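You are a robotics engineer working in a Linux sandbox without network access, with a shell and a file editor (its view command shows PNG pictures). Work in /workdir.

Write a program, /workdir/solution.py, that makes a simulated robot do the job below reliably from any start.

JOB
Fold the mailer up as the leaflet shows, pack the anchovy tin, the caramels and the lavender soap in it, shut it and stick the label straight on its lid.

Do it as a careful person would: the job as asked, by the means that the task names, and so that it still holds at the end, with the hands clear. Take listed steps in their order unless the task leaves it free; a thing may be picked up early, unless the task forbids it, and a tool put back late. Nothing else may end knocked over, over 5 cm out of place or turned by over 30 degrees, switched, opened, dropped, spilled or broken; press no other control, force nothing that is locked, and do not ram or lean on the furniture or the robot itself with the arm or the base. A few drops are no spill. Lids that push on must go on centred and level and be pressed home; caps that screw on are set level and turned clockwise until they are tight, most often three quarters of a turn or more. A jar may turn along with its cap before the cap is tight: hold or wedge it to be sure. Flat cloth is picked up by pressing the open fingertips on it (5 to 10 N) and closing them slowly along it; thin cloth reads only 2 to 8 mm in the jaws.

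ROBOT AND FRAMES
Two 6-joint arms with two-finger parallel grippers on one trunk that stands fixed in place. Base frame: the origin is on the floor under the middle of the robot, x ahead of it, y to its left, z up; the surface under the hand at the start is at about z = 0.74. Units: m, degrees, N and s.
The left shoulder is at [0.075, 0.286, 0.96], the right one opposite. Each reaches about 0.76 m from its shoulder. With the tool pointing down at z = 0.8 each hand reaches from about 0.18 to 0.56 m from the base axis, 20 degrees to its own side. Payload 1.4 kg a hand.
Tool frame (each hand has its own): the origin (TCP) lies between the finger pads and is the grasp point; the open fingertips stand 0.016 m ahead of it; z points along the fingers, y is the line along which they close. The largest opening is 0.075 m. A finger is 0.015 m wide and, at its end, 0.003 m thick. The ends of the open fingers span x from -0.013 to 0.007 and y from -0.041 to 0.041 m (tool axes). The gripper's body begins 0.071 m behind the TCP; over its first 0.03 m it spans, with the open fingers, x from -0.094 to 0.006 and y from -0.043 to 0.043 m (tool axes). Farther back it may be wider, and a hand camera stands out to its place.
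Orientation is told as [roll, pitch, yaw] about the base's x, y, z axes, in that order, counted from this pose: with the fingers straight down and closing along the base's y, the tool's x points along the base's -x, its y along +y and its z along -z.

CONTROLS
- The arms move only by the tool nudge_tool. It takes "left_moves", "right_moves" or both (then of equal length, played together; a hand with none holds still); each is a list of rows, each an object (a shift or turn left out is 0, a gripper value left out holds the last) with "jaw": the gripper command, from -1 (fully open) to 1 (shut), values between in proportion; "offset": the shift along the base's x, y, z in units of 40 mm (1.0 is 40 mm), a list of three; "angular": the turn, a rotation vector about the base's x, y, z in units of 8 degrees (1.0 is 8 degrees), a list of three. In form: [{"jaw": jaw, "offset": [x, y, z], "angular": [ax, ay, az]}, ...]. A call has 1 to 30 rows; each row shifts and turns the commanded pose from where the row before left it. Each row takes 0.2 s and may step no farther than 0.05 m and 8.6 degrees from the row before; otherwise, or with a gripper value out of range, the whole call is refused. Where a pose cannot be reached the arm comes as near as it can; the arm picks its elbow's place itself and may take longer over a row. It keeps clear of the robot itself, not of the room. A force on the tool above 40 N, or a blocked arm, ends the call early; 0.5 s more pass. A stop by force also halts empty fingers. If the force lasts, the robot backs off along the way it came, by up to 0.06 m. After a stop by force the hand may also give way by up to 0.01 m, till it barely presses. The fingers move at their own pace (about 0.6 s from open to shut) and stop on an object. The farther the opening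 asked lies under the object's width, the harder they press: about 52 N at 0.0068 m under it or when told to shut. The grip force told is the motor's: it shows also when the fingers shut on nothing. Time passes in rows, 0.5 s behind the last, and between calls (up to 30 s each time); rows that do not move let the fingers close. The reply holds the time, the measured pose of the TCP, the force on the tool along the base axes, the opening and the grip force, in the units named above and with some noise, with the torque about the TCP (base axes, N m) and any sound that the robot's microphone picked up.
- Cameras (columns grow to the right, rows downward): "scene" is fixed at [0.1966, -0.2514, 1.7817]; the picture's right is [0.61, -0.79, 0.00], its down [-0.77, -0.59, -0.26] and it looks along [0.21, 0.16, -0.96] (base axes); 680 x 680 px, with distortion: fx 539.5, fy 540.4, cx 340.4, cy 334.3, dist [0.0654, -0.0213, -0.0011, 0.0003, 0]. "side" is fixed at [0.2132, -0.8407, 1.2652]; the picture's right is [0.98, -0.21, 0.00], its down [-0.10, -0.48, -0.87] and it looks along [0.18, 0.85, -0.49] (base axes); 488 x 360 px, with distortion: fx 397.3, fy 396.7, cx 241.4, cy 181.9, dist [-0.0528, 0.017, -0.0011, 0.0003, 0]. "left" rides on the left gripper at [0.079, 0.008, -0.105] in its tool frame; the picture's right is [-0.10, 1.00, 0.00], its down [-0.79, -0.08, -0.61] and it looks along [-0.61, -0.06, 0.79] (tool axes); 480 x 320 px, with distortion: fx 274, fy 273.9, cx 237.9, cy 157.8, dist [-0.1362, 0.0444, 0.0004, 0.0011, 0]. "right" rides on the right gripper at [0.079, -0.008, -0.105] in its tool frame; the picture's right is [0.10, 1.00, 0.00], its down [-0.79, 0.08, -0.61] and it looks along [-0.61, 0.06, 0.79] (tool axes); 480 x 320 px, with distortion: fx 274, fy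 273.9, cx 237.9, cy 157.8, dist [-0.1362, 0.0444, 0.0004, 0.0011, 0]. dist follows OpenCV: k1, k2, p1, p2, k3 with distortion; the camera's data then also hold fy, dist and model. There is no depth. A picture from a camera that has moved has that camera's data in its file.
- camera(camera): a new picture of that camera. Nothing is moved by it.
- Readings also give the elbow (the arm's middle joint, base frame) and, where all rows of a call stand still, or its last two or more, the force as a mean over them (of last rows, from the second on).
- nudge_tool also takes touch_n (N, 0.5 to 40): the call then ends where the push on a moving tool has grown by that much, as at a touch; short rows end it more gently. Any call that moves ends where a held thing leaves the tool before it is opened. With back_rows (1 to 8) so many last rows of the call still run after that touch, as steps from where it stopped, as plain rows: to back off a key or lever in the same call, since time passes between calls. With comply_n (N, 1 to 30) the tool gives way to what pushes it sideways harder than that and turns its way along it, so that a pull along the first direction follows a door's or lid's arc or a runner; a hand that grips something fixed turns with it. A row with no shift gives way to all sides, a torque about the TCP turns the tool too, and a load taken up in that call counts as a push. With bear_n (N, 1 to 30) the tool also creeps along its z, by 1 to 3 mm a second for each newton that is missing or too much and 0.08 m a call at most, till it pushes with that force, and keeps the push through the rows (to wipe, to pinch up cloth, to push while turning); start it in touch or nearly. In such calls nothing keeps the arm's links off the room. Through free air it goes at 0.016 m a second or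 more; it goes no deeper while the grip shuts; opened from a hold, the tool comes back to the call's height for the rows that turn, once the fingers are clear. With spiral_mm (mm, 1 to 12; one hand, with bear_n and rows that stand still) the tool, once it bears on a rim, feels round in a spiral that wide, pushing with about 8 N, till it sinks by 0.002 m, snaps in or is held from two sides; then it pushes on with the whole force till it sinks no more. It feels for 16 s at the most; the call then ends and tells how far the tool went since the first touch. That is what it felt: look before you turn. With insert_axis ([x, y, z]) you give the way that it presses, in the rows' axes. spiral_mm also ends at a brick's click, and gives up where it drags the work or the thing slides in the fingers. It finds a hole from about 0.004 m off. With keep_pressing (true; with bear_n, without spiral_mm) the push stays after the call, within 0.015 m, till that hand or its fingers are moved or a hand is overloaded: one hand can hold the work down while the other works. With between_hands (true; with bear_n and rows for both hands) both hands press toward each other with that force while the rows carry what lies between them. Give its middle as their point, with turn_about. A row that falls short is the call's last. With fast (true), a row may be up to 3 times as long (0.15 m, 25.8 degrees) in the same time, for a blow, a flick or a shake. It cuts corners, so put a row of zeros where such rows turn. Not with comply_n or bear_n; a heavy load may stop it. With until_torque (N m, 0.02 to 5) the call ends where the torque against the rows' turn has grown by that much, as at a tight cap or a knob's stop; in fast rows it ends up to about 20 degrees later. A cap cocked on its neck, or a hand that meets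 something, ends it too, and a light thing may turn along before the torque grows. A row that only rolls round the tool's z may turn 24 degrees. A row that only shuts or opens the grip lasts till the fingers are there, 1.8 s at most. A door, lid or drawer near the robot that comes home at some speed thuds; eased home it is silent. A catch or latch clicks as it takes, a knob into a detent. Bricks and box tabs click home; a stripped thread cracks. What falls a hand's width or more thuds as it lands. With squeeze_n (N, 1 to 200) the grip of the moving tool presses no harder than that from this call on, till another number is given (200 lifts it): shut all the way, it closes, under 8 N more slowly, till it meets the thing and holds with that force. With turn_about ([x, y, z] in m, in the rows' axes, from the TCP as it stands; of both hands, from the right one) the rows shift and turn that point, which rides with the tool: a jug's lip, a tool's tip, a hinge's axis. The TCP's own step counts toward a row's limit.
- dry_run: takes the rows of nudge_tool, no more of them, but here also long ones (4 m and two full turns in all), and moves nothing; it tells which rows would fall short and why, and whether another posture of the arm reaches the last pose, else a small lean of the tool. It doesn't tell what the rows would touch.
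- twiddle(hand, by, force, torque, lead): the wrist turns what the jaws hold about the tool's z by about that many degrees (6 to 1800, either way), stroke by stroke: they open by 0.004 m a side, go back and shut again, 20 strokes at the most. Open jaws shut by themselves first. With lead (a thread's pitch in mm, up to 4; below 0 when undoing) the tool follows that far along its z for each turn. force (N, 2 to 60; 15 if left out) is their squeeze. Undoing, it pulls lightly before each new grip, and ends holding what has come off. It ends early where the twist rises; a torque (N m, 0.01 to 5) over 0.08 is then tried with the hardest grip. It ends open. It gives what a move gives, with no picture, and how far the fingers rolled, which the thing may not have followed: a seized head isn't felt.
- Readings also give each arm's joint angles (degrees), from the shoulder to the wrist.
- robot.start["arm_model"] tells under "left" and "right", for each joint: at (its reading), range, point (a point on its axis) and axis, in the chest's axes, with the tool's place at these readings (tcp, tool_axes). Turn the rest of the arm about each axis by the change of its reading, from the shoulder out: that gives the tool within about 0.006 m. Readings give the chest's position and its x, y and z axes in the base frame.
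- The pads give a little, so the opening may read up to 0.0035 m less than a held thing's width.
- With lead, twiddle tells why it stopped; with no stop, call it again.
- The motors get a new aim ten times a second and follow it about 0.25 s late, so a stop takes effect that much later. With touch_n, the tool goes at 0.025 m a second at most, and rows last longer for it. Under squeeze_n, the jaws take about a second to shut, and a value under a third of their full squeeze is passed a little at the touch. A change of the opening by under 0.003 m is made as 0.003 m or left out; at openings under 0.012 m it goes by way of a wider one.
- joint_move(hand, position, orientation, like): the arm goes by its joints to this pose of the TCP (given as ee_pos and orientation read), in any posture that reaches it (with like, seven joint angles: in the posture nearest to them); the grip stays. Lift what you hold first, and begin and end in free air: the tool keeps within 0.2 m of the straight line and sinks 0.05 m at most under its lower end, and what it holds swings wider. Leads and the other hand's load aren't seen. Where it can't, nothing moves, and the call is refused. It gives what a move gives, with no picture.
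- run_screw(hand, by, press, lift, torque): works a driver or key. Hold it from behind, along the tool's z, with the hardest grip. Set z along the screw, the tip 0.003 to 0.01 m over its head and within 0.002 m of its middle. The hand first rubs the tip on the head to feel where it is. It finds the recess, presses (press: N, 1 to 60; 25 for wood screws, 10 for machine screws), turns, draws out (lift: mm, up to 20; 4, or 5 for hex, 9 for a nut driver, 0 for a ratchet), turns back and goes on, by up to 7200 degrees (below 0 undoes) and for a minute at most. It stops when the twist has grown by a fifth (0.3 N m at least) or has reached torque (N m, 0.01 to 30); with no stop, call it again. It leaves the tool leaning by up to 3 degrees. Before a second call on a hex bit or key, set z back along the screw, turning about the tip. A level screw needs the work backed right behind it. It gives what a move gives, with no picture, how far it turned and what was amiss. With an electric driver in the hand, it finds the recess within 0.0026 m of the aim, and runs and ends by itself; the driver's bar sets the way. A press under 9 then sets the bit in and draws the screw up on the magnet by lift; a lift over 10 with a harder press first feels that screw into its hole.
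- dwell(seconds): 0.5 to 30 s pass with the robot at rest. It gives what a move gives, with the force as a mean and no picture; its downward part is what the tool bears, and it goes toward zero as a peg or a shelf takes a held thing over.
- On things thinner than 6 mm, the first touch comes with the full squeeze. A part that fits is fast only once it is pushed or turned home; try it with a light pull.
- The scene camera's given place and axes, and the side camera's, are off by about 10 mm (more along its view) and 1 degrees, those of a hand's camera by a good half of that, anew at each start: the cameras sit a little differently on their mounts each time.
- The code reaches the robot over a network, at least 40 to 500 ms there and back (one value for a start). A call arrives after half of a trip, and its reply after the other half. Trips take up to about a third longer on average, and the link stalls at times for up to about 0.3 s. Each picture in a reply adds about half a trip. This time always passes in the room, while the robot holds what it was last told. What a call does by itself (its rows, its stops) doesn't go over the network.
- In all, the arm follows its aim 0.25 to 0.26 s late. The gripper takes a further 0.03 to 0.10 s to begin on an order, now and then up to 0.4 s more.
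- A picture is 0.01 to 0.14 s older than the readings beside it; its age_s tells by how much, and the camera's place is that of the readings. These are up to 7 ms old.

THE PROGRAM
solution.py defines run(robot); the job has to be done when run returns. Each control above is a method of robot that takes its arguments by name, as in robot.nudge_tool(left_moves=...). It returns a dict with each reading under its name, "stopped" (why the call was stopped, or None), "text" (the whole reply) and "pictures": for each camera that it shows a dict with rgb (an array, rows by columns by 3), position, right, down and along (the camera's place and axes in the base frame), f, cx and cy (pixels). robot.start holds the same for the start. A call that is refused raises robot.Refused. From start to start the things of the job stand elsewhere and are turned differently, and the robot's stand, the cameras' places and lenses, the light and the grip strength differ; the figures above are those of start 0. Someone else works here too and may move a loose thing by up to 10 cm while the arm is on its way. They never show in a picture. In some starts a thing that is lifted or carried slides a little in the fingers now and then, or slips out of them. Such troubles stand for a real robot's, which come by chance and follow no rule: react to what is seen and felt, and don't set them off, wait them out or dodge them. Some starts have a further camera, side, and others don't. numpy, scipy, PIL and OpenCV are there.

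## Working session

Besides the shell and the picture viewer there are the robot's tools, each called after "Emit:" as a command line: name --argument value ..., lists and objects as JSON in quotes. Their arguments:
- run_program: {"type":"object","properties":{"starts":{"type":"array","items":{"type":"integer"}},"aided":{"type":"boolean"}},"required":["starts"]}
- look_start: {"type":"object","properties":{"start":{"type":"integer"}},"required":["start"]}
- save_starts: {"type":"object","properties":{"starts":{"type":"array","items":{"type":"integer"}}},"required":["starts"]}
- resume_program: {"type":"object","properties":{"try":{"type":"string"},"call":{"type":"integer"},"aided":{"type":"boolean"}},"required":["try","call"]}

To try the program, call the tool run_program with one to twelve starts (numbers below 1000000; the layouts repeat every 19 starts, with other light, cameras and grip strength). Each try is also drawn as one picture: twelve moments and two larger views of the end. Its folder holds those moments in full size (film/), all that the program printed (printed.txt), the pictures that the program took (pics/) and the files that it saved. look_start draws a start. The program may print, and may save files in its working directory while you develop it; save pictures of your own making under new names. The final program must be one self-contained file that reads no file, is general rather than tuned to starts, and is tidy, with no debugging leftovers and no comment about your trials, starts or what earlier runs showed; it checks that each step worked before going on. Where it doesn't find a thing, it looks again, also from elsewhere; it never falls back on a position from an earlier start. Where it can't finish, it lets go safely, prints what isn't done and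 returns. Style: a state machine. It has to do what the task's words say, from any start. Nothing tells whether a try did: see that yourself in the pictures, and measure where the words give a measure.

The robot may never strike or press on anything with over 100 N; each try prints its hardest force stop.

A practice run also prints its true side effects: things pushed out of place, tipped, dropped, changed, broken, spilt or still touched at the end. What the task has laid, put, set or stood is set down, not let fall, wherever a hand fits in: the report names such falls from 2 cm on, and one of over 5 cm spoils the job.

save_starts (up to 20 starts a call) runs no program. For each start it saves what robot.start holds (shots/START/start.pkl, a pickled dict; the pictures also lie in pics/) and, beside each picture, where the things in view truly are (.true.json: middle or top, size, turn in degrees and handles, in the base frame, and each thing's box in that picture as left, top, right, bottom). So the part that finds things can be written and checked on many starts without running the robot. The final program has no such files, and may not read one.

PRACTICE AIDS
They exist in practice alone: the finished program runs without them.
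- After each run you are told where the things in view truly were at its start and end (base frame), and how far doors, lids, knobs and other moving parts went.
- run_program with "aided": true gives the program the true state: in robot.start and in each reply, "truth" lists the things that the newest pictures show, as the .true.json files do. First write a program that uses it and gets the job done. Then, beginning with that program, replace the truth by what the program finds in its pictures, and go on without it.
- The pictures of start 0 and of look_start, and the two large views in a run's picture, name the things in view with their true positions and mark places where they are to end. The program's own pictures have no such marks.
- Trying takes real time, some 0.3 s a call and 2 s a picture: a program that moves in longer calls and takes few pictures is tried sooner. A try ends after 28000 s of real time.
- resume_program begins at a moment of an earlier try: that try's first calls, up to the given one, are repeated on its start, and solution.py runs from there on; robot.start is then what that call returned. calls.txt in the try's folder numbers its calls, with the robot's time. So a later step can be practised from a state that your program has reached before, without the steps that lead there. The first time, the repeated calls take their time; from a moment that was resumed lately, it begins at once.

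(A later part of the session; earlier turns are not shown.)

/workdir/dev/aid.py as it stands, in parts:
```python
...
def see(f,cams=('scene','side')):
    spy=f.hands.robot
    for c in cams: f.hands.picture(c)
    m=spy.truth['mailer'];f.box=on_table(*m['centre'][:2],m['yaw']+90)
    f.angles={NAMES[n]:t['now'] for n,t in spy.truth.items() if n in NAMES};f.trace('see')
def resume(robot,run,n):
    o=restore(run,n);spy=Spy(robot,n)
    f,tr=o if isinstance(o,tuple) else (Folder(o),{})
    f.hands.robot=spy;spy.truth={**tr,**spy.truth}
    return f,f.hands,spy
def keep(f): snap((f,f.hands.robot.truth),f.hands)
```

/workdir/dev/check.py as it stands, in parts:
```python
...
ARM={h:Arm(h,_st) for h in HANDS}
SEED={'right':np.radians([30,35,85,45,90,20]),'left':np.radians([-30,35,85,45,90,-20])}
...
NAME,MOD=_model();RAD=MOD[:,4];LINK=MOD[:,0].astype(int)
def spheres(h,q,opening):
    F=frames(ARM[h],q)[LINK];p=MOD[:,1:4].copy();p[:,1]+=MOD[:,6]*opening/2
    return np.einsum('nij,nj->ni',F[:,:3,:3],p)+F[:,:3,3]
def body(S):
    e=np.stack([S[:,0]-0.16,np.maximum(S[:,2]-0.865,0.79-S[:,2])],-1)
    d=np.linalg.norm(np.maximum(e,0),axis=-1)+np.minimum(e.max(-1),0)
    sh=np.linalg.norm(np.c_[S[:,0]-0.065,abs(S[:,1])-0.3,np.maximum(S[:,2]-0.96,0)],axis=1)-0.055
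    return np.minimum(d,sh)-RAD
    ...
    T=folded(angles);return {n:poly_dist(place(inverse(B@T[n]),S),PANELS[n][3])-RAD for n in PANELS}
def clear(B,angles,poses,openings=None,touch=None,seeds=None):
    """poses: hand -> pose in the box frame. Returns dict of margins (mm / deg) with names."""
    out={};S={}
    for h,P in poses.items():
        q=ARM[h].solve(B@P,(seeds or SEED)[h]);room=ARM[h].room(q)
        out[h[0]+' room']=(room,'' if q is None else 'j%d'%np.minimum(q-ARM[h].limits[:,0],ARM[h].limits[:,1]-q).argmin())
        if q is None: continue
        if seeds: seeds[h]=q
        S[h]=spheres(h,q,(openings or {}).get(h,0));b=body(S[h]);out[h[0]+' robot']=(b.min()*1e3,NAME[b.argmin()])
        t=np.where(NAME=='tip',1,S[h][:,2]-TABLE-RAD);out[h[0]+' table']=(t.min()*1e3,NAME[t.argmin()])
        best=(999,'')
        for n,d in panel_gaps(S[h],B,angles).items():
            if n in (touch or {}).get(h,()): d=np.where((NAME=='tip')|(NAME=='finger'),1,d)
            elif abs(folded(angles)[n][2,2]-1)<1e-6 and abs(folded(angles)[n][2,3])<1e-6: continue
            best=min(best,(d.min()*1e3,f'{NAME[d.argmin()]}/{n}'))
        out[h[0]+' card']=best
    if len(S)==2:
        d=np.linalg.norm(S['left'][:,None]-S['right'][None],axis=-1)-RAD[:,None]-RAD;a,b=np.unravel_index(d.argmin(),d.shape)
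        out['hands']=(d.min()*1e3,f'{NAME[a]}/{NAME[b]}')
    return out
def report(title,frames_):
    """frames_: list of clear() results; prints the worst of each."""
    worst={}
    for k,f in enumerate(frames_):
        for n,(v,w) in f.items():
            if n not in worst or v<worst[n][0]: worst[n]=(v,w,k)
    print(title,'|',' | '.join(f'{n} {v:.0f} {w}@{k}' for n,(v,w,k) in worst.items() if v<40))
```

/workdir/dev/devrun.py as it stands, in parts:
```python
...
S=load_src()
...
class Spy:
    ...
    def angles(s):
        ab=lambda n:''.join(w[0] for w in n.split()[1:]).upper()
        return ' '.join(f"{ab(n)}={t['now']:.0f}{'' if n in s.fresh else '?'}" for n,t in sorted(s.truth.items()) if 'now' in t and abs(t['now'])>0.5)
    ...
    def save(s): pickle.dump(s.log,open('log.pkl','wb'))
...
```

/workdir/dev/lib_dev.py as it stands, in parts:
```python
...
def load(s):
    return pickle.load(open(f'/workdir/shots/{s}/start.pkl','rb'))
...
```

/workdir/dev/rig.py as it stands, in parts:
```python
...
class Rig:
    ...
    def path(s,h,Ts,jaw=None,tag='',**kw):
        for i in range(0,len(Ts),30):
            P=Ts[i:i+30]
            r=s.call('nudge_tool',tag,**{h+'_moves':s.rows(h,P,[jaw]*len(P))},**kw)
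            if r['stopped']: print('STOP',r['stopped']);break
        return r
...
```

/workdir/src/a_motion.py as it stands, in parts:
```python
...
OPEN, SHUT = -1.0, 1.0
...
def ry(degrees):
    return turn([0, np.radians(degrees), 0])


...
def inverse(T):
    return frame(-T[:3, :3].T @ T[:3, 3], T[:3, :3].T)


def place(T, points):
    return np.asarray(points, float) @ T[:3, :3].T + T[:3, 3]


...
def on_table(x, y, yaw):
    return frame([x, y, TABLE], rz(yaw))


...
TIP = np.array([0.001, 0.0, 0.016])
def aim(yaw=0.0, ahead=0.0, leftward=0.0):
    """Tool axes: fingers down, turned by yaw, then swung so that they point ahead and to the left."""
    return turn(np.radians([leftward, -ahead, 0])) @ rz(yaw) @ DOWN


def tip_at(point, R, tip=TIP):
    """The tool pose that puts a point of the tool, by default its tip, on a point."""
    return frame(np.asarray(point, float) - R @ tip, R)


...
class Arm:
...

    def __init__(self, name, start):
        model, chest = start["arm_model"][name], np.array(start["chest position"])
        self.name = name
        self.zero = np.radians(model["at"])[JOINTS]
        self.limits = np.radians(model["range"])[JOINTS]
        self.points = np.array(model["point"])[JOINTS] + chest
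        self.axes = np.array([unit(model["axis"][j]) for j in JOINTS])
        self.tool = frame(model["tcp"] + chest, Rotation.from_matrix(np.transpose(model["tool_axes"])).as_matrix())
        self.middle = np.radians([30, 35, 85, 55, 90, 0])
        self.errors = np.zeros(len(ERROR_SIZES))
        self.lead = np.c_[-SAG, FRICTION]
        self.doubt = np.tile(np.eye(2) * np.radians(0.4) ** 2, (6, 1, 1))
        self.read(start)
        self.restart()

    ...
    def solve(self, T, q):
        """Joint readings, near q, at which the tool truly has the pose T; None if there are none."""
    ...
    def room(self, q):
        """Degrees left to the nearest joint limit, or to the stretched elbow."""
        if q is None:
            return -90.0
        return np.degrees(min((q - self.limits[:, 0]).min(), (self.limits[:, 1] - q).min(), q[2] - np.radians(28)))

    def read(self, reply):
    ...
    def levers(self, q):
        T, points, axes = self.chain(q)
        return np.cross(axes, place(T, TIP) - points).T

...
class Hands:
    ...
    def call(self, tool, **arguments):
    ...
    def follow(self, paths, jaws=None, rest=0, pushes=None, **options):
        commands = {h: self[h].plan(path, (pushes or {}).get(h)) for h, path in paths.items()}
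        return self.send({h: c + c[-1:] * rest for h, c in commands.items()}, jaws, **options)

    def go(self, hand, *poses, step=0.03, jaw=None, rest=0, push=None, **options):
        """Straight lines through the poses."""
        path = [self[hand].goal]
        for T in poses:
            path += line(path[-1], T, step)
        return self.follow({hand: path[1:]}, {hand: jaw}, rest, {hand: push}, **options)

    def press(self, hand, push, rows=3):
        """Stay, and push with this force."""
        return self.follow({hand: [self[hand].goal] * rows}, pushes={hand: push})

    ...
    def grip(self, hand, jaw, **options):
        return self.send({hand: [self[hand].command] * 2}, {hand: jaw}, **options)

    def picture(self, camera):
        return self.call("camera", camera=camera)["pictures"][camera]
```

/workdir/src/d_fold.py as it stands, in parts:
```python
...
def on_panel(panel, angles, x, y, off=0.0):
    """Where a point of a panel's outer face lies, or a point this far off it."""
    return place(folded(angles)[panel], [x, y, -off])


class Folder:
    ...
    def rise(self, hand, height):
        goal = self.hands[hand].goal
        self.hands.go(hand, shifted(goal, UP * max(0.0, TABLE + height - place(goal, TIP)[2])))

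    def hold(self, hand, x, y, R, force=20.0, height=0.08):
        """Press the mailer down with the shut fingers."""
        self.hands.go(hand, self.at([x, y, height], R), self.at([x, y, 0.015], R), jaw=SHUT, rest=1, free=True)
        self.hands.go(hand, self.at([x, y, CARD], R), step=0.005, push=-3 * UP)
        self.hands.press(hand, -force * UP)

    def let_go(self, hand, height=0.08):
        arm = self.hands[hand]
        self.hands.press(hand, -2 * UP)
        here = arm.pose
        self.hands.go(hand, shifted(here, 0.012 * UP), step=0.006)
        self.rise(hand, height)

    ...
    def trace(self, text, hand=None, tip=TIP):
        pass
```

Emit:
resume_program --try "runs/017_start5" --call 24 --aided true

```text
start 5: the program crashed; ended at 59 s after 9 calls; force stops 0; side effects: gp box is still touched; picture: runs/018_start5/film.png
truly, at the start (base frame, m): mailer middle [0.387, -0.059, 0.741], turned -102.0 degrees; anchovy tin middle [0.393, 0.273, 0.749], turned -74.0 degrees; mailer inside top [0.391, -0.06, 0.743], turned -102.0 degrees; caramels middle [0.613, 0.199, 0.749], turned 107.0 degrees; lavender soap middle [0.326, -0.37, 0.749], turned 77.0 degrees; label middle [0.448, -0.416, 0.815], turned -95.0 degrees; mailer left front ear middle [0.326, 0.078, 0.741], turned to -0.0 degrees (shut 90.0, open 0.0); mailer front wall middle [0.299, -0.04, 0.741], turned to 0.0 degrees (shut 90.0, open 0.0); mailer left outer wall middle [0.415, 0.068, 0.741], turned to -0.0 degrees (shut 90.0, open 0.0); mailer right front ear middle [0.274, -0.159, 0.741], turned to -0.0 degrees (shut 90.0, open 0.0); mailer left wall top middle [0.422, 0.102, 0.741], turned to 0.0 degrees (shut 90.0, open 0.0); mailer right outer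 wall middle [0.359, -0.186, 0.741], turned to -0.0 degrees (shut 90.0, open 0.0); mailer right wall top middle [0.352, -0.22, 0.741], turned to 0.0 degrees (shut 90.0, open 0.0); mailer left inner wall middle [0.429, 0.135, 0.741], turned to 0.0 degrees (shut 90.0, open 0.0); mailer right inner wall middle [0.345, -0.254, 0.741], turned to 0.0 degrees (shut 90.0, open 0.0); mailer right back ear middle [0.448, -0.197, 0.741], turned to 0.0 degrees (shut 90.0, open 0.0)
truly, at the end (base frame, m): mailer middle [0.377, -0.011, 0.741], turned -97.0 degrees; anchovy tin middle [0.393, 0.273, 0.749], turned -74.0 degrees; mailer inside top [0.381, -0.011, 0.743], turned -97.0 degrees; caramels middle [0.613, 0.199, 0.749], turned 107.0 degrees; lavender soap middle [0.326, -0.37, 0.749], turned 77.0 degrees; label middle [0.448, -0.416, 0.815], turned -95.0 degrees; mailer back wall middle [0.467, -0.022, 0.741], turned to 0.0 degrees (shut 90.0, open 0.0); mailer right front ear middle [0.274, -0.12, 0.742], turned to 0.0 degrees (shut 90.0, open 0.0); mailer right back ear middle [0.451, -0.142, 0.742], turned to 0.0 degrees (shut 90.0, open 0.0); mailer right outer wall middle [0.361, -0.14, 0.742], turned to 0.0 degrees (shut 90.0, open 0.0); mailer lid middle [0.555, -0.033, 0.741], turned to -0.0 degrees (shut 90.0, open 0.0); mailer front wall middle [0.288, 0.001, 0.742], turned to 0.0 degrees (shut 90.0, open 0.0); mailer left back ear middle [0.481, 0.099, 0.742], turned to 0.0 degrees (shut 90.0, open 0.0); mailer left outer wall middle [0.393, 0.118, 0.742], turned to 0.0 degrees (shut 90.0, open 0.0); mailer right wall top middle [0.357, -0.174, 0.742], turned to -0.0 degrees (shut 90.0, open 0.0); mailer right lid wing middle [0.542, -0.142, 0.742], turned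 to 0.0 degrees (shut 90.0, open 0.0)
truly, parts that move: mailer left front ear turns from 90 (shut) to 0 (open) degrees: -0 at the start, -0 to -0 on the way, 0 at the end; mailer front wall turns from 90 (shut) to 0 (open) degrees: 0 at the start, 0 to 0 on the way, 0 at the end; mailer left outer wall turns from 90 (shut) to 0 (open) degrees: -0 at the start, -0 to -0 on the way, 0 at the end; mailer right front ear turns from 90 (shut) to 0 (open) degrees: -0 at the start, -0 to -0 on the way, 0 at the end; mailer left wall top turns from 90 (shut) to 0 (open) degrees: 0 at the start, 0 to 0 on the way, -0 at the end; mailer right outer wall turns from 90 (shut) to 0 (open) degrees: -0 at the start, -0 to -0 on the way, 0 at the end; mailer right wall top turns from 90 (shut) to 0 (open) degrees: 0 at the start, 0 to 0 on the way, -0 at the end; mailer left inner wall turns from 90 (shut) to 0 (open) degrees: 0 at the start, 0 to 0 on the way, -0 at the end
[30] see  |  | 377 -11 741 y-7 t0
   [33] >> left hand out of reach, approached as far as the arm can: row 3 (row 3: the arm would meet the other arm; short by 0.02 m and 2.0 degrees)
Traceback (most recent call last):
  File "solution.py", line 9, in run
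    f.hold('left',0.05,-0.015,aim(-80,0,-5),28)
    ~~~~~~^^^^^^^^^^^^^^^^^^^^^^^^^^^^^^^^^^^^^
  File "/workdir/src/d_fold.py", line 37, in hold
    self.hands.press(hand, -force * UP)
    ~~~~~~~~~~~~~~~~^^^^^^^^^^^^^^^^^^^
  File "/workdir/src/a_motion.py", line 336, in press
    return self.follow({hand: [self[hand].goal] * rows}, pushes={hand: push})
           ~~~~~~~~~~~^^^^^^^^^^^^^^^^^^^^^^^^^^^^^^^^^^^^^^^^^^^^^^^^^^^^^^^
  File "/workdir/src/a_motion.py", line 325, in follow
    return self.send({h: c + c[-1:] * rest for h, c in commands.items()}, jaws, **options)
           ~~~~~~~~~^^^^^^^^^^^^^^^^^^^^^^^^^^^^^^^^^^^^^^^^^^^^^^^^^^^^^^^^^^^^^^^^^^^^^^
  File "/workdir/src/a_motion.py", line 317, in send
    raise Trouble("an arm fell short of its path")
sol.Trouble: an arm fell short of its path
```

```bash
cd /workdir/dev; cat > t2.py <<'E'
from check import *
L=pickle.load(open('/workdir/runs/018_start5/log.pkl','rb'))
for l in L[-3:]:
    print(l['n'],[ (np.round(np.array(r['offset'])*40,1),np.round(np.array(r['angular'])*8,1)) for r in l['kw']['left_moves']][-3:])
    print([x for x in l['r']['text'].split('\n') if x.startswith(('left_ee','left_or','left_j','left_ft','right_ee','right_or'))])
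B=on_table(.377,-.011,-7)
report('x',[clear(B,{},{'left':tip_at([.05,-.015,.003],aim(-80,0,-5)),'right':tip_at([-.11,-.12,.08],aim(90,3,0))})])
a=ARM['left'];q=a.solve(B@tip_at([.05,-.015,.003],aim(-80,0,-5)),SEED['left']);print(np.degrees(q),np.degrees(a.levers(q).T@[0,0,-28]/STIFFNESS))
E
python3 t2.py
```

```text
31 [(array([ -0.7,   0.4, -21.9]), array([0. , 0. , 0.1])), (array([ -0.7,   0.4, -21.9]), array([0. , 0. , 0.1])), (array([0., 0., 0.]), array([ 0.,  0., -0.]))]
['left_ee_pos: [0.4193, -0.0365, 0.7724]', 'left_orientation: [-1.3, -6.5, -87.5]', 'left_ft_force: [0.6, -1.8, 2.4]', 'left_joint angles: [44.7, 66.0, 0.0, 49.5, 60.7, 84.6, -42.6]', 'right_ee_pos: [0.2544, -0.1255, 0.8361]', 'right_orientation: [-2.2, 2.3, 81.7]']
32 [(array([-0.1,  1. , -8.3]), array([-0.1,  0.3,  0.2])), (array([-1.6,  1.2, -7.6]), array([0.3, 0.4, 0. ])), (array([-1.7,  1.3, -7.5]), array([0.3, 0.4, 0. ]))]
['left_ee_pos: [0.4187, -0.0356, 0.7596]', 'left_orientation: [-1.5, -6.4, -87.4]', 'left_ft_force: [1.4, -2.3, 5.7]', 'left_joint angles: [44.7, 66.9, 0.0, 50.7, 58.7, 84.6, -42.6]', 'right_ee_pos: [0.2544, -0.1256, 0.8361]', 'right_orientation: [-2.2, 2.3, 81.7]']
33 [(array([-13. ,  10.4, -27.8]), array([ 2.1,  2.9, -0. ])), (array([-14.4,  11.8, -26.8]), array([ 2.1,  2.9, -0. ])), (array([-15.6,  13. , -25.4]), array([2.1, 2.9, 0. ]))]
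['left_ee_pos: [0.4173, -0.0353, 0.7553]', 'left_orientation: [-1.9, -6.2, -87.4]', 'left_ft_force: [-1.5, 0.7, 24.6]', 'left_joint angles: [44.7, 67.4, 0.0, 50.7, 58.6, 84.4, -42.6]', 'right_ee_pos: [0.2544, -0.1257, 0.8361]', 'right_orientation: [-2.2, 2.3, 81.7]']
x | l room 19 j3@0 | l table 33 finger@0
[ 44.4  68.6  47.5  60.9  86.  -42.5] [ 0.   9.5  4.6 -3.1 -2.8 -0.1]
```

```bash
cd /workdir/dev; python3 - <<'E'
s=open('check.py').read()
s=s.replace("touch=None,seeds=None):","touch=None,seeds=None,push=None):")
s=s.replace("out={};S={}","out={};S={};C={}")
s=s.replace("b=body(S[h]);","qc=q+ARM[h].levers(q).T@(B[:3,:3]@np.array((push or {}).get(h,[0,0,0.])))/STIFFNESS;C[h]=spheres(h,qc,(openings or {}).get(h,0));b=np.minimum(body(S[h]),body(C[h]));out[h[0]+' room']=(min(room,ARM[h].room(qc)+5),out[h[0]+' room'][1]);")
s=s.replace("d=np.linalg.norm(S['left'][:,None]-S['right'][None],axis=-1)-RAD[:,None]-RAD;","d=np.min([np.linalg.norm(X['left'][:,None]-Y['right'][None],axis=-1) for X in (S,C) for Y in (S,C)],0)-RAD[:,None]-RAD;")
s=s.replace("t=np.where(NAME=='tip',1,S[h][:,2]-TABLE-RAD)","t=np.where(MOD[:,3]*(LINK==3)+(LINK!=3)*-1>-0.035,1,S[h][:,2]-TABLE-RAD)")
s=s.replace("if v<40","if v<(25 if 'room' in n or 'table' in n else 40)")
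open('check.py','w').write(s)
E
cat > t2.py <<'E'
from check import *
B=on_table(.377,-.011,-7)
report('x',[clear(B,{},{'left':tip_at([.05,-.015,.003],aim(-80,0,-5)),'right':tip_at([-.11,-.12,.08],aim(90,3,0))},push={'left':[0,0,-28]})])
B=on_table(.37,0,0)
for y,HR in ((0.015,aim(-80,0,-5)),(0.015,aim(-80,0,-20)),(0.015,aim(-45,0,-25)),(0.015,aim(-10,0,-35)),(0.015,aim(-10,-10,-40)),(0.015,aim(-45,-10,-35)),(0.015,aim(-80,-10,-35))):
    H=tip_at([0.045,y,0.003],HR);R=aim(90,3,0)
    report('lift',[clear(B,{'front':a},{'left':H,'right':tip_at(on_panel('front',{'front':a},-.1208,-0.028),R,pad(R,[1,0,0]))},{'right':.075},{'right':['front','right front ear']},push={'left':[-3,0,-16],'right':[7,0,0]}) for a in (0,30)])
E
python3 t2.py
```

```text
x | l room 19 j3@0 | hands 33 fore/j5@0
lift | hands -14 rail/finger@0
lift | hands -23 rail/finger@0
lift | hands 1 rail/finger@0
lift | hands 6 cam/body@0
lift | hands 18 cam/body@0
lift | hands 28 body/finger@0
lift | hands -4 rail/finger@0
```

```bash
cd /workdir; python3 - <<'E'
s=open('src/a_motion.py').read()
s=s.replace("return np.cross(axes, place(T, TIP) - points).T","return np.cross(axes, place(T, self.contact) - points).T")
s=s.replace('''    def __init__(self, name, start):
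        model''','''    contact = TIP

    def __init__(self, name, start):
        model''')
open('src/a_motion.py','w').write(s)
E
cat > solution.py <<'E'
import sys; sys.path.insert(0,'/workdir/dev')
from aid import *
def run(robot):
    f,hs,spy=resume(robot,17,24)
    try:
        f.let_go('left');hs.go('left',f.at([0.0,0.2,0.1],aim(0,0,-20)))
        see(f)
        arm=hs['right'];inward=np.array([1.,0,0]);edge=np.array([-0.1208,-0.045,0])
        for N,D in ((6,12),(10,16)):
            R=aim(90,2,0);tip=pad(R,inward);lead=pad(R,-inward)
            hs.go('right',f.at(edge-0.005*inward+0.03*UP,R,tip),jaw=OPEN,rest=1,free=True)
            hs.go('right',f.at(edge-0.005*inward+0.008*UP,R,tip),step=0.006,rest=1,free=True);f.trace('above','right',tip)
            hs.go('right',f.at(edge-0.005*inward,R,tip),step=0.003,push=-8*UP,rest=1);f.trace('down','right',tip);f.trace('down','right',lead)
            arm.contact=(tip+3*lead)/4;hs.press('right',-D*UP)
            hs.grip('right',SHUT,squeeze_n=N);w=arm.opening;print('opening',w,hs.reply['right_grip_force'])
            hs.call('dwell',seconds=0.5);w=arm.opening;print('opening',w,hs.reply['right_grip_force'])
            hs.picture('right')
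            tip=pad(R,inward,w);lead=pad(R,-inward,w);f.trace('shut','right',tip);f.trace('shut','right',lead)
            arm.contact=lead;P=place(inverse(f.box)@arm.pose,lead);P[2]=CARD;last=0
            for A in (4,8,14,22,30):
                hs.follow({'right':[f.at(P,ry(a)@R,lead) for a in np.linspace(last,A,4)[1:]]},pushes={'right':-D*UP});last=A
                print('w',arm.opening,end=' ');f.trace(f'a {A}','right',tip)
            hs.call('dwell',seconds=3);f.trace('held','right',tip)
            hs.picture('side')
            hs.grip('right',OPEN,squeeze_n=200);f.let_go('right',0.04);arm.contact=TIP
            see(f)
            if f.angles['front']>6: break
        keep(f)
    finally: spy.save()
E
```

```text
(no output)
```

Emit:
resume_program --try "runs/017_start5" --call 24 --aided true

```text
start 5: the program ran to its end; ended at 116 s after 46 calls; force stops 0; side effects: none; picture: runs/019_start5/film.png
truly, at the start (base frame, m): mailer middle [0.387, -0.059, 0.741], turned -102.0 degrees; anchovy tin middle [0.393, 0.273, 0.749], turned -74.0 degrees; mailer inside top [0.391, -0.06, 0.743], turned -102.0 degrees; caramels middle [0.613, 0.199, 0.749], turned 107.0 degrees; lavender soap middle [0.326, -0.37, 0.749], turned 77.0 degrees; label middle [0.448, -0.416, 0.815], turned -95.0 degrees; mailer left front ear middle [0.326, 0.078, 0.741], turned to -0.0 degrees (shut 90.0, open 0.0); mailer front wall middle [0.299, -0.04, 0.741], turned to 0.0 degrees (shut 90.0, open 0.0); mailer left outer wall middle [0.415, 0.068, 0.741], turned to -0.0 degrees (shut 90.0, open 0.0); mailer right front ear middle [0.274, -0.159, 0.741], turned to -0.0 degrees (shut 90.0, open 0.0); mailer left wall top middle [0.422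, 0.102, 0.741], turned to 0.0 degrees (shut 90.0, open 0.0); mailer right outer wall middle [0.359, -0.186, 0.741], turned to -0.0 degrees (shut 90.0, open 0.0); mailer right wall top middle [0.352, -0.22, 0.741], turned to 0.0 degrees (shut 90.0, open 0.0); mailer left inner wall middle [0.429, 0.135, 0.741], turned to 0.0 degrees (shut 90.0, open 0.0); mailer right inner wall middle [0.345, -0.254, 0.741], turned to 0.0 degrees (shut 90.0, open 0.0); mailer right back ear middle [0.448, -0.197, 0.741], turned to 0.0 degrees (shut 90.0, open 0.0)
truly, at the end (base frame, m): mailer middle [0.364, -0.007, 0.742], turned -99.0 degrees; anchovy tin middle [0.393, 0.273, 0.749], turned -74.0 degrees; mailer inside top [0.368, -0.008, 0.743], turned -99.0 degrees; caramels middle [0.613, 0.199, 0.749], turned 107.0 degrees; lavender soap middle [0.326, -0.37, 0.749], turned 77.0 degrees; label middle [0.448, -0.416, 0.815], turned -95.0 degrees; mailer front wall middle [0.275, 0.007, 0.745], turned to 7.0 degrees (shut 90.0, open 0.0); mailer right front ear middle [0.257, -0.113, 0.745], turned to 0.0 degrees (shut 90.0, open 0.0); mailer left inner wall middle [0.394, 0.19, 0.742], turned to -0.0 degrees (shut 90.0, open 0.0); mailer left wall top middle [0.388, 0.156, 0.742], turned to -0.0 degrees (shut 90.0, open 0.0); mailer right outer wall middle [0.344, -0.135, 0.742], turned to 0.0 degrees (shut 90.0, open 0.0); mailer left outer wall middle [0.383, 0.122, 0.742], turned to 0.0 degrees (shut 90.0, open 0.0); mailer right wall top middle [0.339, -0.17, 0.742], turned to -0.0 degrees (shut 90.0, open 0.0); mailer left back ear middle [0.47, 0.099, 0.742], turned to 0.0 degrees (shut 90.0, open 0.0); mailer left front ear middle [0.294, 0.126, 0.745], turned to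 -0.0 degrees (shut 90.0, open 0.0); mailer right inner wall middle [0.334, -0.204, 0.742], turned to -0.0 degrees (shut 90.0, open 0.0)
truly, parts that move: mailer left front ear turns from 90 (shut) to 0 (open) degrees: -0 at the start, -0 to -0 on the way, -0 at the end; mailer front wall turns from 90 (shut) to 0 (open) degrees: 0 at the start, 0 to 23.3 on the way, 7 at the end; mailer left outer wall turns from 90 (shut) to 0 (open) degrees: -0 at the start, -0 to 0.1 on the way, 0 at the end; mailer right front ear turns from 90 (shut) to 0 (open) degrees: -0 at the start, -0 to -0 on the way, 0 at the end; mailer left wall top turns from 90 (shut) to 0 (open) degrees: 0 at the start, 0 to 0 on the way, -0 at the end; mailer right outer wall turns from 90 (shut) to 0 (open) degrees: -0 at the start, -0 to 0.1 on the way, 0 at the end; mailer right wall top turns from 90 (shut) to 0 (open) degrees: 0 at the start, 0 to 0 on the way, -0 at the end; mailer left inner wall turns from 90 (shut) to 0 (open) degrees: 0 at the start, 0 to 0 on the way, -0 at the end
[-128.8  -46.     0.6] miss [ 3.   1.  -0.6] felt [ 0.5 -0.1 -9.3] |  | 377 -11 742 y-7 t0
[33] down r [-53.8 -46.1   2.8] miss [ 3.   1.1 -0.2] felt [ 0.5 -0.1 -9.3] |  | 377 -11 742 y-7 t0
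opening 0.0652 6.7
opening 0.0652 6.8
[37] shut r [-122.9  -45.8    0.3] miss [ 2.   0.8 -0.1] felt [  0.4  -0.4 -14.3] |  | 375 -10 742 y-7 t0
[37] shut r [-57.7 -46.    2.7] miss [ 2.   1.  -0.3] felt [  0.4  -0.4 -14.3] |  | 375 -10 742 y-7 t0
w 0.065 [38] a 4 r [-123.   -44.9    4.6] miss [ 0.1 -1.   0.5] felt [  0.3  -0.5 -15. ] | FW=4 | 375 -10 741 y-7 t0
w 0.065 [39] a 8 r [-122.6  -44.6    8.8] miss [ 0.1 -1.4  0.9] felt [ -0.   -0.8 -15.3] | FW=8 | 375 -10 741 y-7 t0
w 0.0648 [40] a 14 r [-121.2  -44.5   15.5] miss [-0.3 -1.4  0.9] felt [ -0.3  -0.7 -15.1] | FW=14 | 375 -10 741 y-7 t0
w 0.0436 [41] a 22 r [-113.6  -43.2   21.1] miss [-5.4 -2.8  4. ] felt [ -0.6  -0.2 -11. ] | FW=3 | 376 -10 742 y-7 t0
w 0.0172 [42] a 30 r [-105.1  -42.3   21.6] miss [-10.3  -3.7  11.8] felt [-1.2 -0.2 -8.8] | FW=3 | 372 -9 742 y-8 t0
[43] held r [-103.1  -40.9   17.6] miss [-12.2  -5.   15.8] felt [-1.3 -0.3 -7.6] | FW=3 | 368 -8 742 y-8 t0
[50] see  | FW=3 | 369 -9 742 y-8 t0
[52] above r [-126.   -43.9    8.4] miss [ 0.2 -1.1 -0.4] felt [-0.  -0.4 -1. ] | FW=3 | 369 -9 742 y-8 t0
[53] down r [-127.5  -45.4    0.3] miss [ 1.7  0.4 -0.3] felt [ 0.3 -0.2 -9.4] | FW=3 | 369 -9 742 y-8 t0
[53] down r [-52.5 -45.5   2.9] miss [ 1.7  0.5 -0.3] felt [ 0.3 -0.2 -9.4] | FW=3 | 369 -9 742 y-8 t0
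opening 0.0668 7.2
opening 0.0668 6.9
[57] shut r [-123.8  -45.5   -0.1] miss [2.  0.5 0.3] felt [  0.4  -0.3 -17.7] | FW=3 | 366 -8 742 y-8 t0
[57] shut r [-57.  -45.6   2.2] miss [2.  0.6 0.3] felt [  0.4  -0.3 -17.7] | FW=3 | 366 -8 742 y-8 t0
w 0.0668 [58] a 4 r [-123.3  -45.1    4.1] miss [-0.4 -0.5  1.1] felt [  0.2  -0.5 -19.1] | FW=7 | 366 -8 741 y-8 t0
w 0.0644 [59] a 8 r [-123.3  -44.6    9.2] miss [-0.1 -1.   0.6] felt [  0.1  -0.4 -18.4] | FW=9 | 367 -8 741 y-8 t0
w 0.0642 [60] a 14 r [-122.1  -44.5   15.5] miss [-0.3 -1.1  1.2] felt [ -0.2  -0.4 -17.3] | FW=15 | 367 -8 741 y-8 t0
w 0.064 [61] a 22 r [-118.9  -43.9   24.4] miss [-0.8 -1.7  1.2] felt [ -0.2  -0.2 -16.3] | FW=23 | 367 -8 741 y-8 t0
w 0.0408 [62] a 30 r [-108.3  -43.5   27. ] miss [-7.7 -2.1  7.1] felt [ -0.9   0.1 -15. ] | FW=8 | 367 -8 742 y-8 t0
[63] held r [-100.4  -39.8   17.1] miss [-15.6  -5.8  17.1] felt [ -1.8  -0.3 -12.2] | FW=7 | 361 -6 742 y-9 t0
[70] see  | FW=7 | 364 -7 742 y-9 t0
--- snapshot at call 70
```

```bash
cd /workdir; cat > solution.py <<'E'
import sys; sys.path.insert(0,'/workdir/dev')
from aid import *
def run(robot):
    f,hs,spy=resume(robot,19,70)
    try:
        arm=hs['right'];inward=np.array([1.,0,0])
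        R=aim(90,15,0);tip=pad(R,inward)
        hs.go('right',f.at([-0.132,-0.06,0.03],R,tip),jaw=OPEN,rest=1,free=True)
        f.hold('left',0.035,0.07,aim(-10,0,-25),14)
        see(f)
        hs.go('right',f.at([-0.130,-0.06,0.006],R,tip),step=0.006,rest=1,free=True);f.trace('above','right',tip)
        hs.go('right',f.at([-0.128,-0.06,0.001],R,tip),f.at([-0.119,-0.06,0.001],R,tip),step=0.003,push=f.way(2*inward));f.trace('in','right',tip)
        arm.contact=tip
        last=0
        for A in (15,30,50,70,90,110,130,150):
            P=[];F=[]
            for a in np.linspace(last,A,5)[1:]:
                r=np.interp(a,[0,30,90],[0.060,0.056,0.048]);P.append(f.at(on_panel('front',{'front':a},-0.059-r,-0.06),R,tip));F.append(f.way(np.interp(a,[0,30,60],[2,2,0])*inward))
            last=A
            hs.follow({'right':P},pushes={'right':F});f.trace(f'a {A}','right',tip)
        hs.call('dwell',seconds=8);f.trace('held','right',tip);print(arm.force)
        hs.picture('side')
        hs.follow({'right':[f.at(on_panel('front',{'front':a},-0.059-np.interp(a,[60,100],[.075,.048]),-0.06),R,tip) for a in np.linspace(150,60,10)]});f.trace('back','right',tip)
        f.rise('right',0.1);arm.contact=TIP
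        see(f)
        keep(f)
    finally: spy.save()
E
```

```text
(no output)
```

Emit:
resume_program --try "runs/019_start5" --call 70 --aided true

```text
start 5: the program ran to its end; ended at 155 s after 22 calls; force stops 0; side effects: gp box is still touched; picture: runs/020_start5/film.png
truly, at the start (base frame, m): mailer middle [0.387, -0.059, 0.741], turned -102.0 degrees; anchovy tin middle [0.393, 0.273, 0.749], turned -74.0 degrees; mailer inside top [0.391, -0.06, 0.743], turned -102.0 degrees; caramels middle [0.613, 0.199, 0.749], turned 107.0 degrees; lavender soap middle [0.326, -0.37, 0.749], turned 77.0 degrees; label middle [0.448, -0.416, 0.815], turned -95.0 degrees; mailer left front ear middle [0.326, 0.078, 0.741], turned to -0.0 degrees (shut 90.0, open 0.0); mailer front wall middle [0.299, -0.04, 0.741], turned to 0.0 degrees (shut 90.0, open 0.0); mailer left outer wall middle [0.415, 0.068, 0.741], turned to -0.0 degrees (shut 90.0, open 0.0); mailer right front ear middle [0.274, -0.159, 0.741], turned to -0.0 degrees (shut 90.0, open 0.0); mailer left wall top middle [0.422, 0.102, 0.741], turned to 0.0 degrees (shut 90.0, open 0.0); mailer right outer wall middle [0.359, -0.186, 0.741], turned to -0.0 degrees (shut 90.0, open 0.0); mailer right wall top middle [0.352, -0.22, 0.741], turned to 0.0 degrees (shut 90.0, open 0.0); mailer left inner wall middle [0.429, 0.135, 0.741], turned to 0.0 degrees (shut 90.0, open 0.0); mailer right inner wall middle [0.345, -0.254, 0.741], turned to 0.0 degrees (shut 90.0, open 0.0); mailer right back ear middle [0.448, -0.197, 0.741], turned to 0.0 degrees (shut 90.0, open 0.0)
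truly, at the end (base frame, m): mailer middle [0.368, -0.01, 0.741], turned -96.0 degrees; anchovy tin middle [0.393, 0.273, 0.749], turned -74.0 degrees; mailer inside top [0.372, -0.01, 0.743], turned -96.0 degrees; caramels middle [0.613, 0.199, 0.749], turned 107.0 degrees; lavender soap middle [0.326, -0.37, 0.749], turned 77.0 degrees; label middle [0.448, -0.416, 0.815], turned -95.0 degrees; mailer left outer wall middle [0.381, 0.119, 0.742], turned to 0.0 degrees (shut 90.0, open 0.0); mailer left back ear middle [0.469, 0.101, 0.742], turned to 0.0 degrees (shut 90.0, open 0.0); mailer back wall middle [0.458, -0.019, 0.742], turned to 0.0 degrees (shut 90.0, open 0.0); mailer left wall top middle [0.385, 0.154, 0.742], turned to -0.0 degrees (shut 90.0, open 0.0); mailer front wall middle [0.278, -0.001, 0.746], turned to 8.9 degrees (shut 90.0, open 0.0); mailer left inner wall middle [0.388, 0.188, 0.742], turned to -0.0 degrees (shut 90.0, open 0.0); mailer left front ear middle [0.292, 0.12, 0.746], turned to -0.0 degrees (shut 90.0, open 0.0); mailer right front ear middle [0.267, -0.121, 0.746], turned to 0.0 degrees (shut 90.0, open 0.0); mailer left lid wing middle [0.558, 0.081, 0.742], turned to 0.0 degrees (shut 90.0, open 0.0); mailer right outer wall middle [0.355, -0.139, 0.742], turned to 0.0 degrees (shut 90.0, open 0.0)
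truly, parts that move: mailer left front ear turns from 90 (shut) to 0 (open) degrees: -0 at the start, -0 to -0 on the way, -0 at the end; mailer front wall turns from 90 (shut) to 0 (open) degrees: 0 at the start, 0 to 23.3 on the way, 8.9 at the end; mailer left outer wall turns from 90 (shut) to 0 (open) degrees: -0 at the start, -0 to 0.1 on the way, 0 at the end; mailer right front ear turns from 90 (shut) to 0 (open) degrees: -0 at the start, -0 to -0 on the way, 0 at the end; mailer left wall top turns from 90 (shut) to 0 (open) degrees: 0 at the start, 0 to 0 on the way, -0 at the end; mailer right outer wall turns from 90 (shut) to 0 (open) degrees: -0 at the start, -0 to 0.1 on the way, 0 at the end; mailer right wall top turns from 90 (shut) to 0 (open) degrees: 0 at the start, 0 to 0 on the way, -0 at the end; mailer left inner wall turns from 90 (shut) to 0 (open) degrees: 0 at the start, 0 to 0 on the way, -0 at the end
[76] see  | FW=7 | 364 -7 741 y-9 t0
[77] above r [-130.   -60.2    6. ] miss [ 0.   0.2 -0. ] felt [ 0.3 -0.1 -1.3] | FW=7 | 364 -7 741 y-9 t0
[78] in r [-117.5  -57.7    1.9] miss [-1.5 -2.3 -0.9] felt [ 2.4 -0.7 -3.1] | FW=7 | 364 -7 741 y-9 t0
[79] a 15 r [-114.1  -58.4   11.8] miss [-1.3 -1.6  3.2] felt [ 1.7 -0.3 -0.8] | FW=16 | 364 -7 742 y-8 t0
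[80] a 30 r [-102.   -57.6   29.5] miss [-6.2 -2.4 -1.3] felt [ 1.   0.1 -0.1] | FW=9 | 368 -10 741 y-6 t0
[81] a 50 r [-89.2 -57.3  42. ] miss [-5.2 -2.7 -0.7] felt [-0.1 -0.1 -1.3] | FW=9 | 368 -10 741 y-6 t0
[82] a 70 r [-75.7 -58.   49.2] miss [-1.9 -2.  -0.7] felt [-0.2 -0.2 -0.8] | FW=9 | 368 -10 741 y-6 t0
[83] a 90 r [-59.3 -59.8  49.6] miss [-1.1 -0.2 -0.2] felt [-0.2 -0.1 -0.6] | FW=9 | 368 -10 741 y-6 t0
[84] a 110 r [-42.1 -59.2  47.5] miss [-1.8 -0.8 -0.5] felt [-0.1 -0.1 -1.4] | FW=9 | 368 -10 741 y-6 t0
[85] a 130 r [-28.4 -59.6  39.6] miss [-0.8 -0.4 -0.5] felt [-0.1 -0.1 -0.8] | FW=9 | 368 -10 741 y-6 t0
[86] a 150 r [-17.6 -59.5  27.2] miss [-0.5 -0.5 -0.6] felt [ 0.  -0.2 -1.3] | FW=9 | 368 -10 741 y-6 t0
[87] held r [-15.6 -58.3  27.4] miss [-2.6 -1.7 -0.8] felt [-0.3 -0.1 -0.6] | FW=9 | 368 -10 741 y-6 t0
[-3.8 -4.4  1.6]
[89] back r [-95.6 -60.   66. ] miss [-2.1  0.  -0.4] felt [-0.3  0.2  0.4] | FW=9 | 368 -10 741 y-6 t0
[92] see  | FW=9 | 368 -10 741 y-6 t0
--- snapshot at call 92
```

```bash
cd /workdir; cat > solution.py <<'E'
import sys; sys.path.insert(0,'/workdir/dev')
from aid import *
def run(robot):
    f,hs,spy=resume(robot,19,70)
    try:
        arm=hs['right'];inward=np.array([1.,0,0])
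        R=aim(90,15,0);tip=pad(R,inward)
        hs.go('right',f.at([-0.132,-0.06,0.03],R,tip),jaw=OPEN,rest=1,free=True)
        f.hold('left',0.035,0.07,aim(-10,0,-25),14)
        see(f)
        hs.go('right',f.at([-0.130,-0.06,0.006],R,tip),step=0.006,rest=1,free=True);f.trace('above','right',tip)
        hs.picture('right')
        arm.contact=tip
        hs.go('right',f.at([-0.128,-0.06,0.001],R,tip),f.at([-0.1195,-0.06,0.001],R,tip),step=0.003,push=f.way(1.5*inward));f.trace('in','right',tip)
        hs.picture('right')
        d=np.array([-0.1195,-0.06,0.001])-on_panel('front',{'front':7},-0.1208,-0.06)
        last=7
        for A in (11,15,19,23,27,32,38,45,55):
            P=[f.at(on_panel('front',{'front':a},-0.1208,-0.06)+d,R,tip) for a in np.linspace(last,A,3)[1:]];last=A
            hs.follow({'right':P},pushes={'right':f.way(1.5*inward)});hs.picture('right');f.trace(f'a {A} ft {arm.force}','right',tip)
    finally: spy.save()
E
cat > dev/crop.py <<'E'
import sys,glob,cv2,numpy as np
run,cam,x0,y0,x1,y1,k,cols=sys.argv[1],sys.argv[2],*map(int,sys.argv[3:9])
fs=sorted(glob.glob(glob.glob(f'/workdir/runs/{int(run):03d}_*')[0]+f'/pics/*_{cam}.png'));ims=[]
for f in fs:
    im=cv2.resize(cv2.imread(f)[y0:y1,x0:x1],None,fx=k,fy=k,interpolation=cv2.INTER_CUBIC);cv2.putText(im,f[-len(cam)-8:-len(cam)-5],(3,16),0,.55,(0,0,255),2);ims.append(im)
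while len(ims)%cols: ims.append(ims[0]*0)
cv2.imwrite('/workdir/pics/m.png',np.vstack([np.hstack(ims[i:i+cols]) for i in range(0,len(ims),cols)]))
E
```

```text
(no output)
```

Emit:
resume_program --try "runs/019_start5" --call 70 --aided true

```text
start 5: the program ran to its end; ended at 143 s after 28 calls; force stops 0; side effects: gp box is still touched; picture: runs/021_start5/film.png
truly, at the start (base frame, m): mailer middle [0.387, -0.059, 0.741], turned -102.0 degrees; anchovy tin middle [0.393, 0.273, 0.749], turned -74.0 degrees; mailer inside top [0.391, -0.06, 0.743], turned -102.0 degrees; caramels middle [0.613, 0.199, 0.749], turned 107.0 degrees; lavender soap middle [0.326, -0.37, 0.749], turned 77.0 degrees; label middle [0.448, -0.416, 0.815], turned -95.0 degrees; mailer left front ear middle [0.326, 0.078, 0.741], turned to -0.0 degrees (shut 90.0, open 0.0); mailer front wall middle [0.299, -0.04, 0.741], turned to 0.0 degrees (shut 90.0, open 0.0); mailer left outer wall middle [0.415, 0.068, 0.741], turned to -0.0 degrees (shut 90.0, open 0.0); mailer right front ear middle [0.274, -0.159, 0.741], turned to -0.0 degrees (shut 90.0, open 0.0); mailer left wall top middle [0.422, 0.102, 0.741], turned to 0.0 degrees (shut 90.0, open 0.0); mailer right outer wall middle [0.359, -0.186, 0.741], turned to -0.0 degrees (shut 90.0, open 0.0); mailer right wall top middle [0.352, -0.22, 0.741], turned to 0.0 degrees (shut 90.0, open 0.0); mailer left inner wall middle [0.429, 0.135, 0.741], turned to 0.0 degrees (shut 90.0, open 0.0); mailer right inner wall middle [0.345, -0.254, 0.741], turned to 0.0 degrees (shut 90.0, open 0.0); mailer right back ear middle [0.448, -0.197, 0.741], turned to 0.0 degrees (shut 90.0, open 0.0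)
truly, at the end (base frame, m): mailer middle [0.367, -0.009, 0.741], turned -97.0 degrees; anchovy tin middle [0.393, 0.273, 0.749], turned -74.0 degrees; mailer inside top [0.371, -0.01, 0.743], turned -97.0 degrees; caramels middle [0.613, 0.199, 0.749], turned 107.0 degrees; lavender soap middle [0.326, -0.37, 0.749], turned 77.0 degrees; label middle [0.448, -0.416, 0.815], turned -95.0 degrees; mailer left outer wall middle [0.382, 0.12, 0.742], turned to 0.0 degrees (shut 90.0, open 0.0); mailer left back ear middle [0.469, 0.101, 0.742], turned to 0.0 degrees (shut 90.0, open 0.0); mailer front wall middle [0.277, 0.001, 0.746], turned to 9.1 degrees (shut 90.0, open 0.0); mailer back wall middle [0.457, -0.02, 0.741], turned to -0.0 degrees (shut 90.0, open 0.0); mailer left wall top middle [0.386, 0.155, 0.742], turned to -0.0 degrees (shut 90.0, open 0.0); mailer right front ear middle [0.264, -0.119, 0.746], turned to 0.0 degrees (shut 90.0, open 0.0); mailer right outer wall middle [0.351, -0.138, 0.742], turned to 0.0 degrees (shut 90.0, open 0.0); mailer left inner wall middle [0.39, 0.189, 0.742], turned to -0.0 degrees (shut 90.0, open 0.0); mailer left front ear middle [0.293, 0.122, 0.746], turned to -0.0 degrees (shut 90.0, open 0.0); mailer right wall top middle [0.347, -0.173, 0.742], turned to -0.0 degrees (shut 90.0, open 0.0)
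truly, parts that move: mailer left front ear turns from 90 (shut) to 0 (open) degrees: -0 at the start, -0 to -0 on the way, -0 at the end; mailer front wall turns from 90 (shut) to 0 (open) degrees: 0 at the start, 0 to 18 on the way, 9.1 at the end; mailer left outer wall turns from 90 (shut) to 0 (open) degrees: -0 at the start, -0 to -0 on the way, 0 at the end; mailer right front ear turns from 90 (shut) to 0 (open) degrees: -0 at the start, -0 to -0 on the way, 0 at the end; mailer left wall top turns from 90 (shut) to 0 (open) degrees: 0 at the start, 0 to 0 on the way, -0 at the end; mailer right outer wall turns from 90 (shut) to 0 (open) degrees: -0 at the start, -0 to -0 on the way, 0 at the end; mailer right wall top turns from 90 (shut) to 0 (open) degrees: 0 at the start, 0 to 0 on the way, -0 at the end; mailer left inner wall turns from 90 (shut) to 0 (open) degrees: 0 at the start, 0 to 0 on the way, -0 at the end
[76] see  | FW=7 | 364 -7 741 y-9 t0
[77] above r [-129.6  -59.9    5.8] miss [-0.4 -0.1  0.2] felt [ 0.1 -0.1 -0.8] | FW=7 | 364 -7 741 y-9 t0
[79] in r [-117.7  -58.4    1.7] miss [-1.8 -1.6 -0.7] felt [ 1.3 -0.3 -2.3] | FW=7 | 364 -7 741 y-9 t0
[82] a 11 ft [-2.7  0.1 -4.9] r [-117.   -57.9    4.6] miss [-1.9 -2.1  0.6] felt [ 1.2 -0.4 -1.4] | FW=9 | 364 -7 741 y-9 t0
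[84] a 15 ft [-2.4  0.7 -4.9] r [-116.4  -58.2    7.9] miss [-1.7 -1.8  1.6] felt [ 1.2 -0.3 -0.8] | FW=12 | 364 -7 741 y-9 t0
[86] a 19 ft [-3.   1.3 -4.9] r [-115.6  -58.1   11.2] miss [-1.2 -1.9  2.4] felt [ 1.2 -0.4 -0.7] | FW=15 | 364 -7 742 y-9 t0
[88] a 23 ft [-2.8  1.  -5.3] r [-113.9  -59.7   14.7] miss [-1.5 -0.3  3. ] felt [ 1.  -0.2  0.2] | FW=17 | 365 -8 741 y-8 t0
[90] a 27 ft [-2.4 -0.8 -5.7] r [-113.2  -60.3   17.6] miss [-0.5  0.3  4.1] felt [ 1.1 -0.2  0.1] | FW=18 | 365 -8 742 y-8 t0
[92] a 32 ft [-0.9 -0.6 -2.3] r [-106.1  -57.1   27.7] miss [-5.  -2.9 -1.3] felt [ 0.9  0.1 -0.1] | FW=9 | 367 -9 741 y-7 t0
[94] a 38 ft [-1.9  0.  -4.3] r [-102.1  -54.9   32.1] miss [-5.4 -5.1 -0.3] felt [ 0.6 -0.5  0.4] | FW=9 | 367 -9 741 y-7 t0
[96] a 45 ft [-1.1  0.5 -4.1] r [-96.6 -55.2  37.8] miss [-6.1 -4.8 -0.2] felt [ 0.4 -0.3  0.8] | FW=9 | 367 -9 741 y-7 t0
[98] a 55 ft [-1.7  0.3 -3.5] r [-88.2 -54.9  45.5] miss [-6.4 -5.1 -0.8] felt [ 0.4 -0.5  0.4] | FW=9 | 367 -9 741 y-7 t0
```

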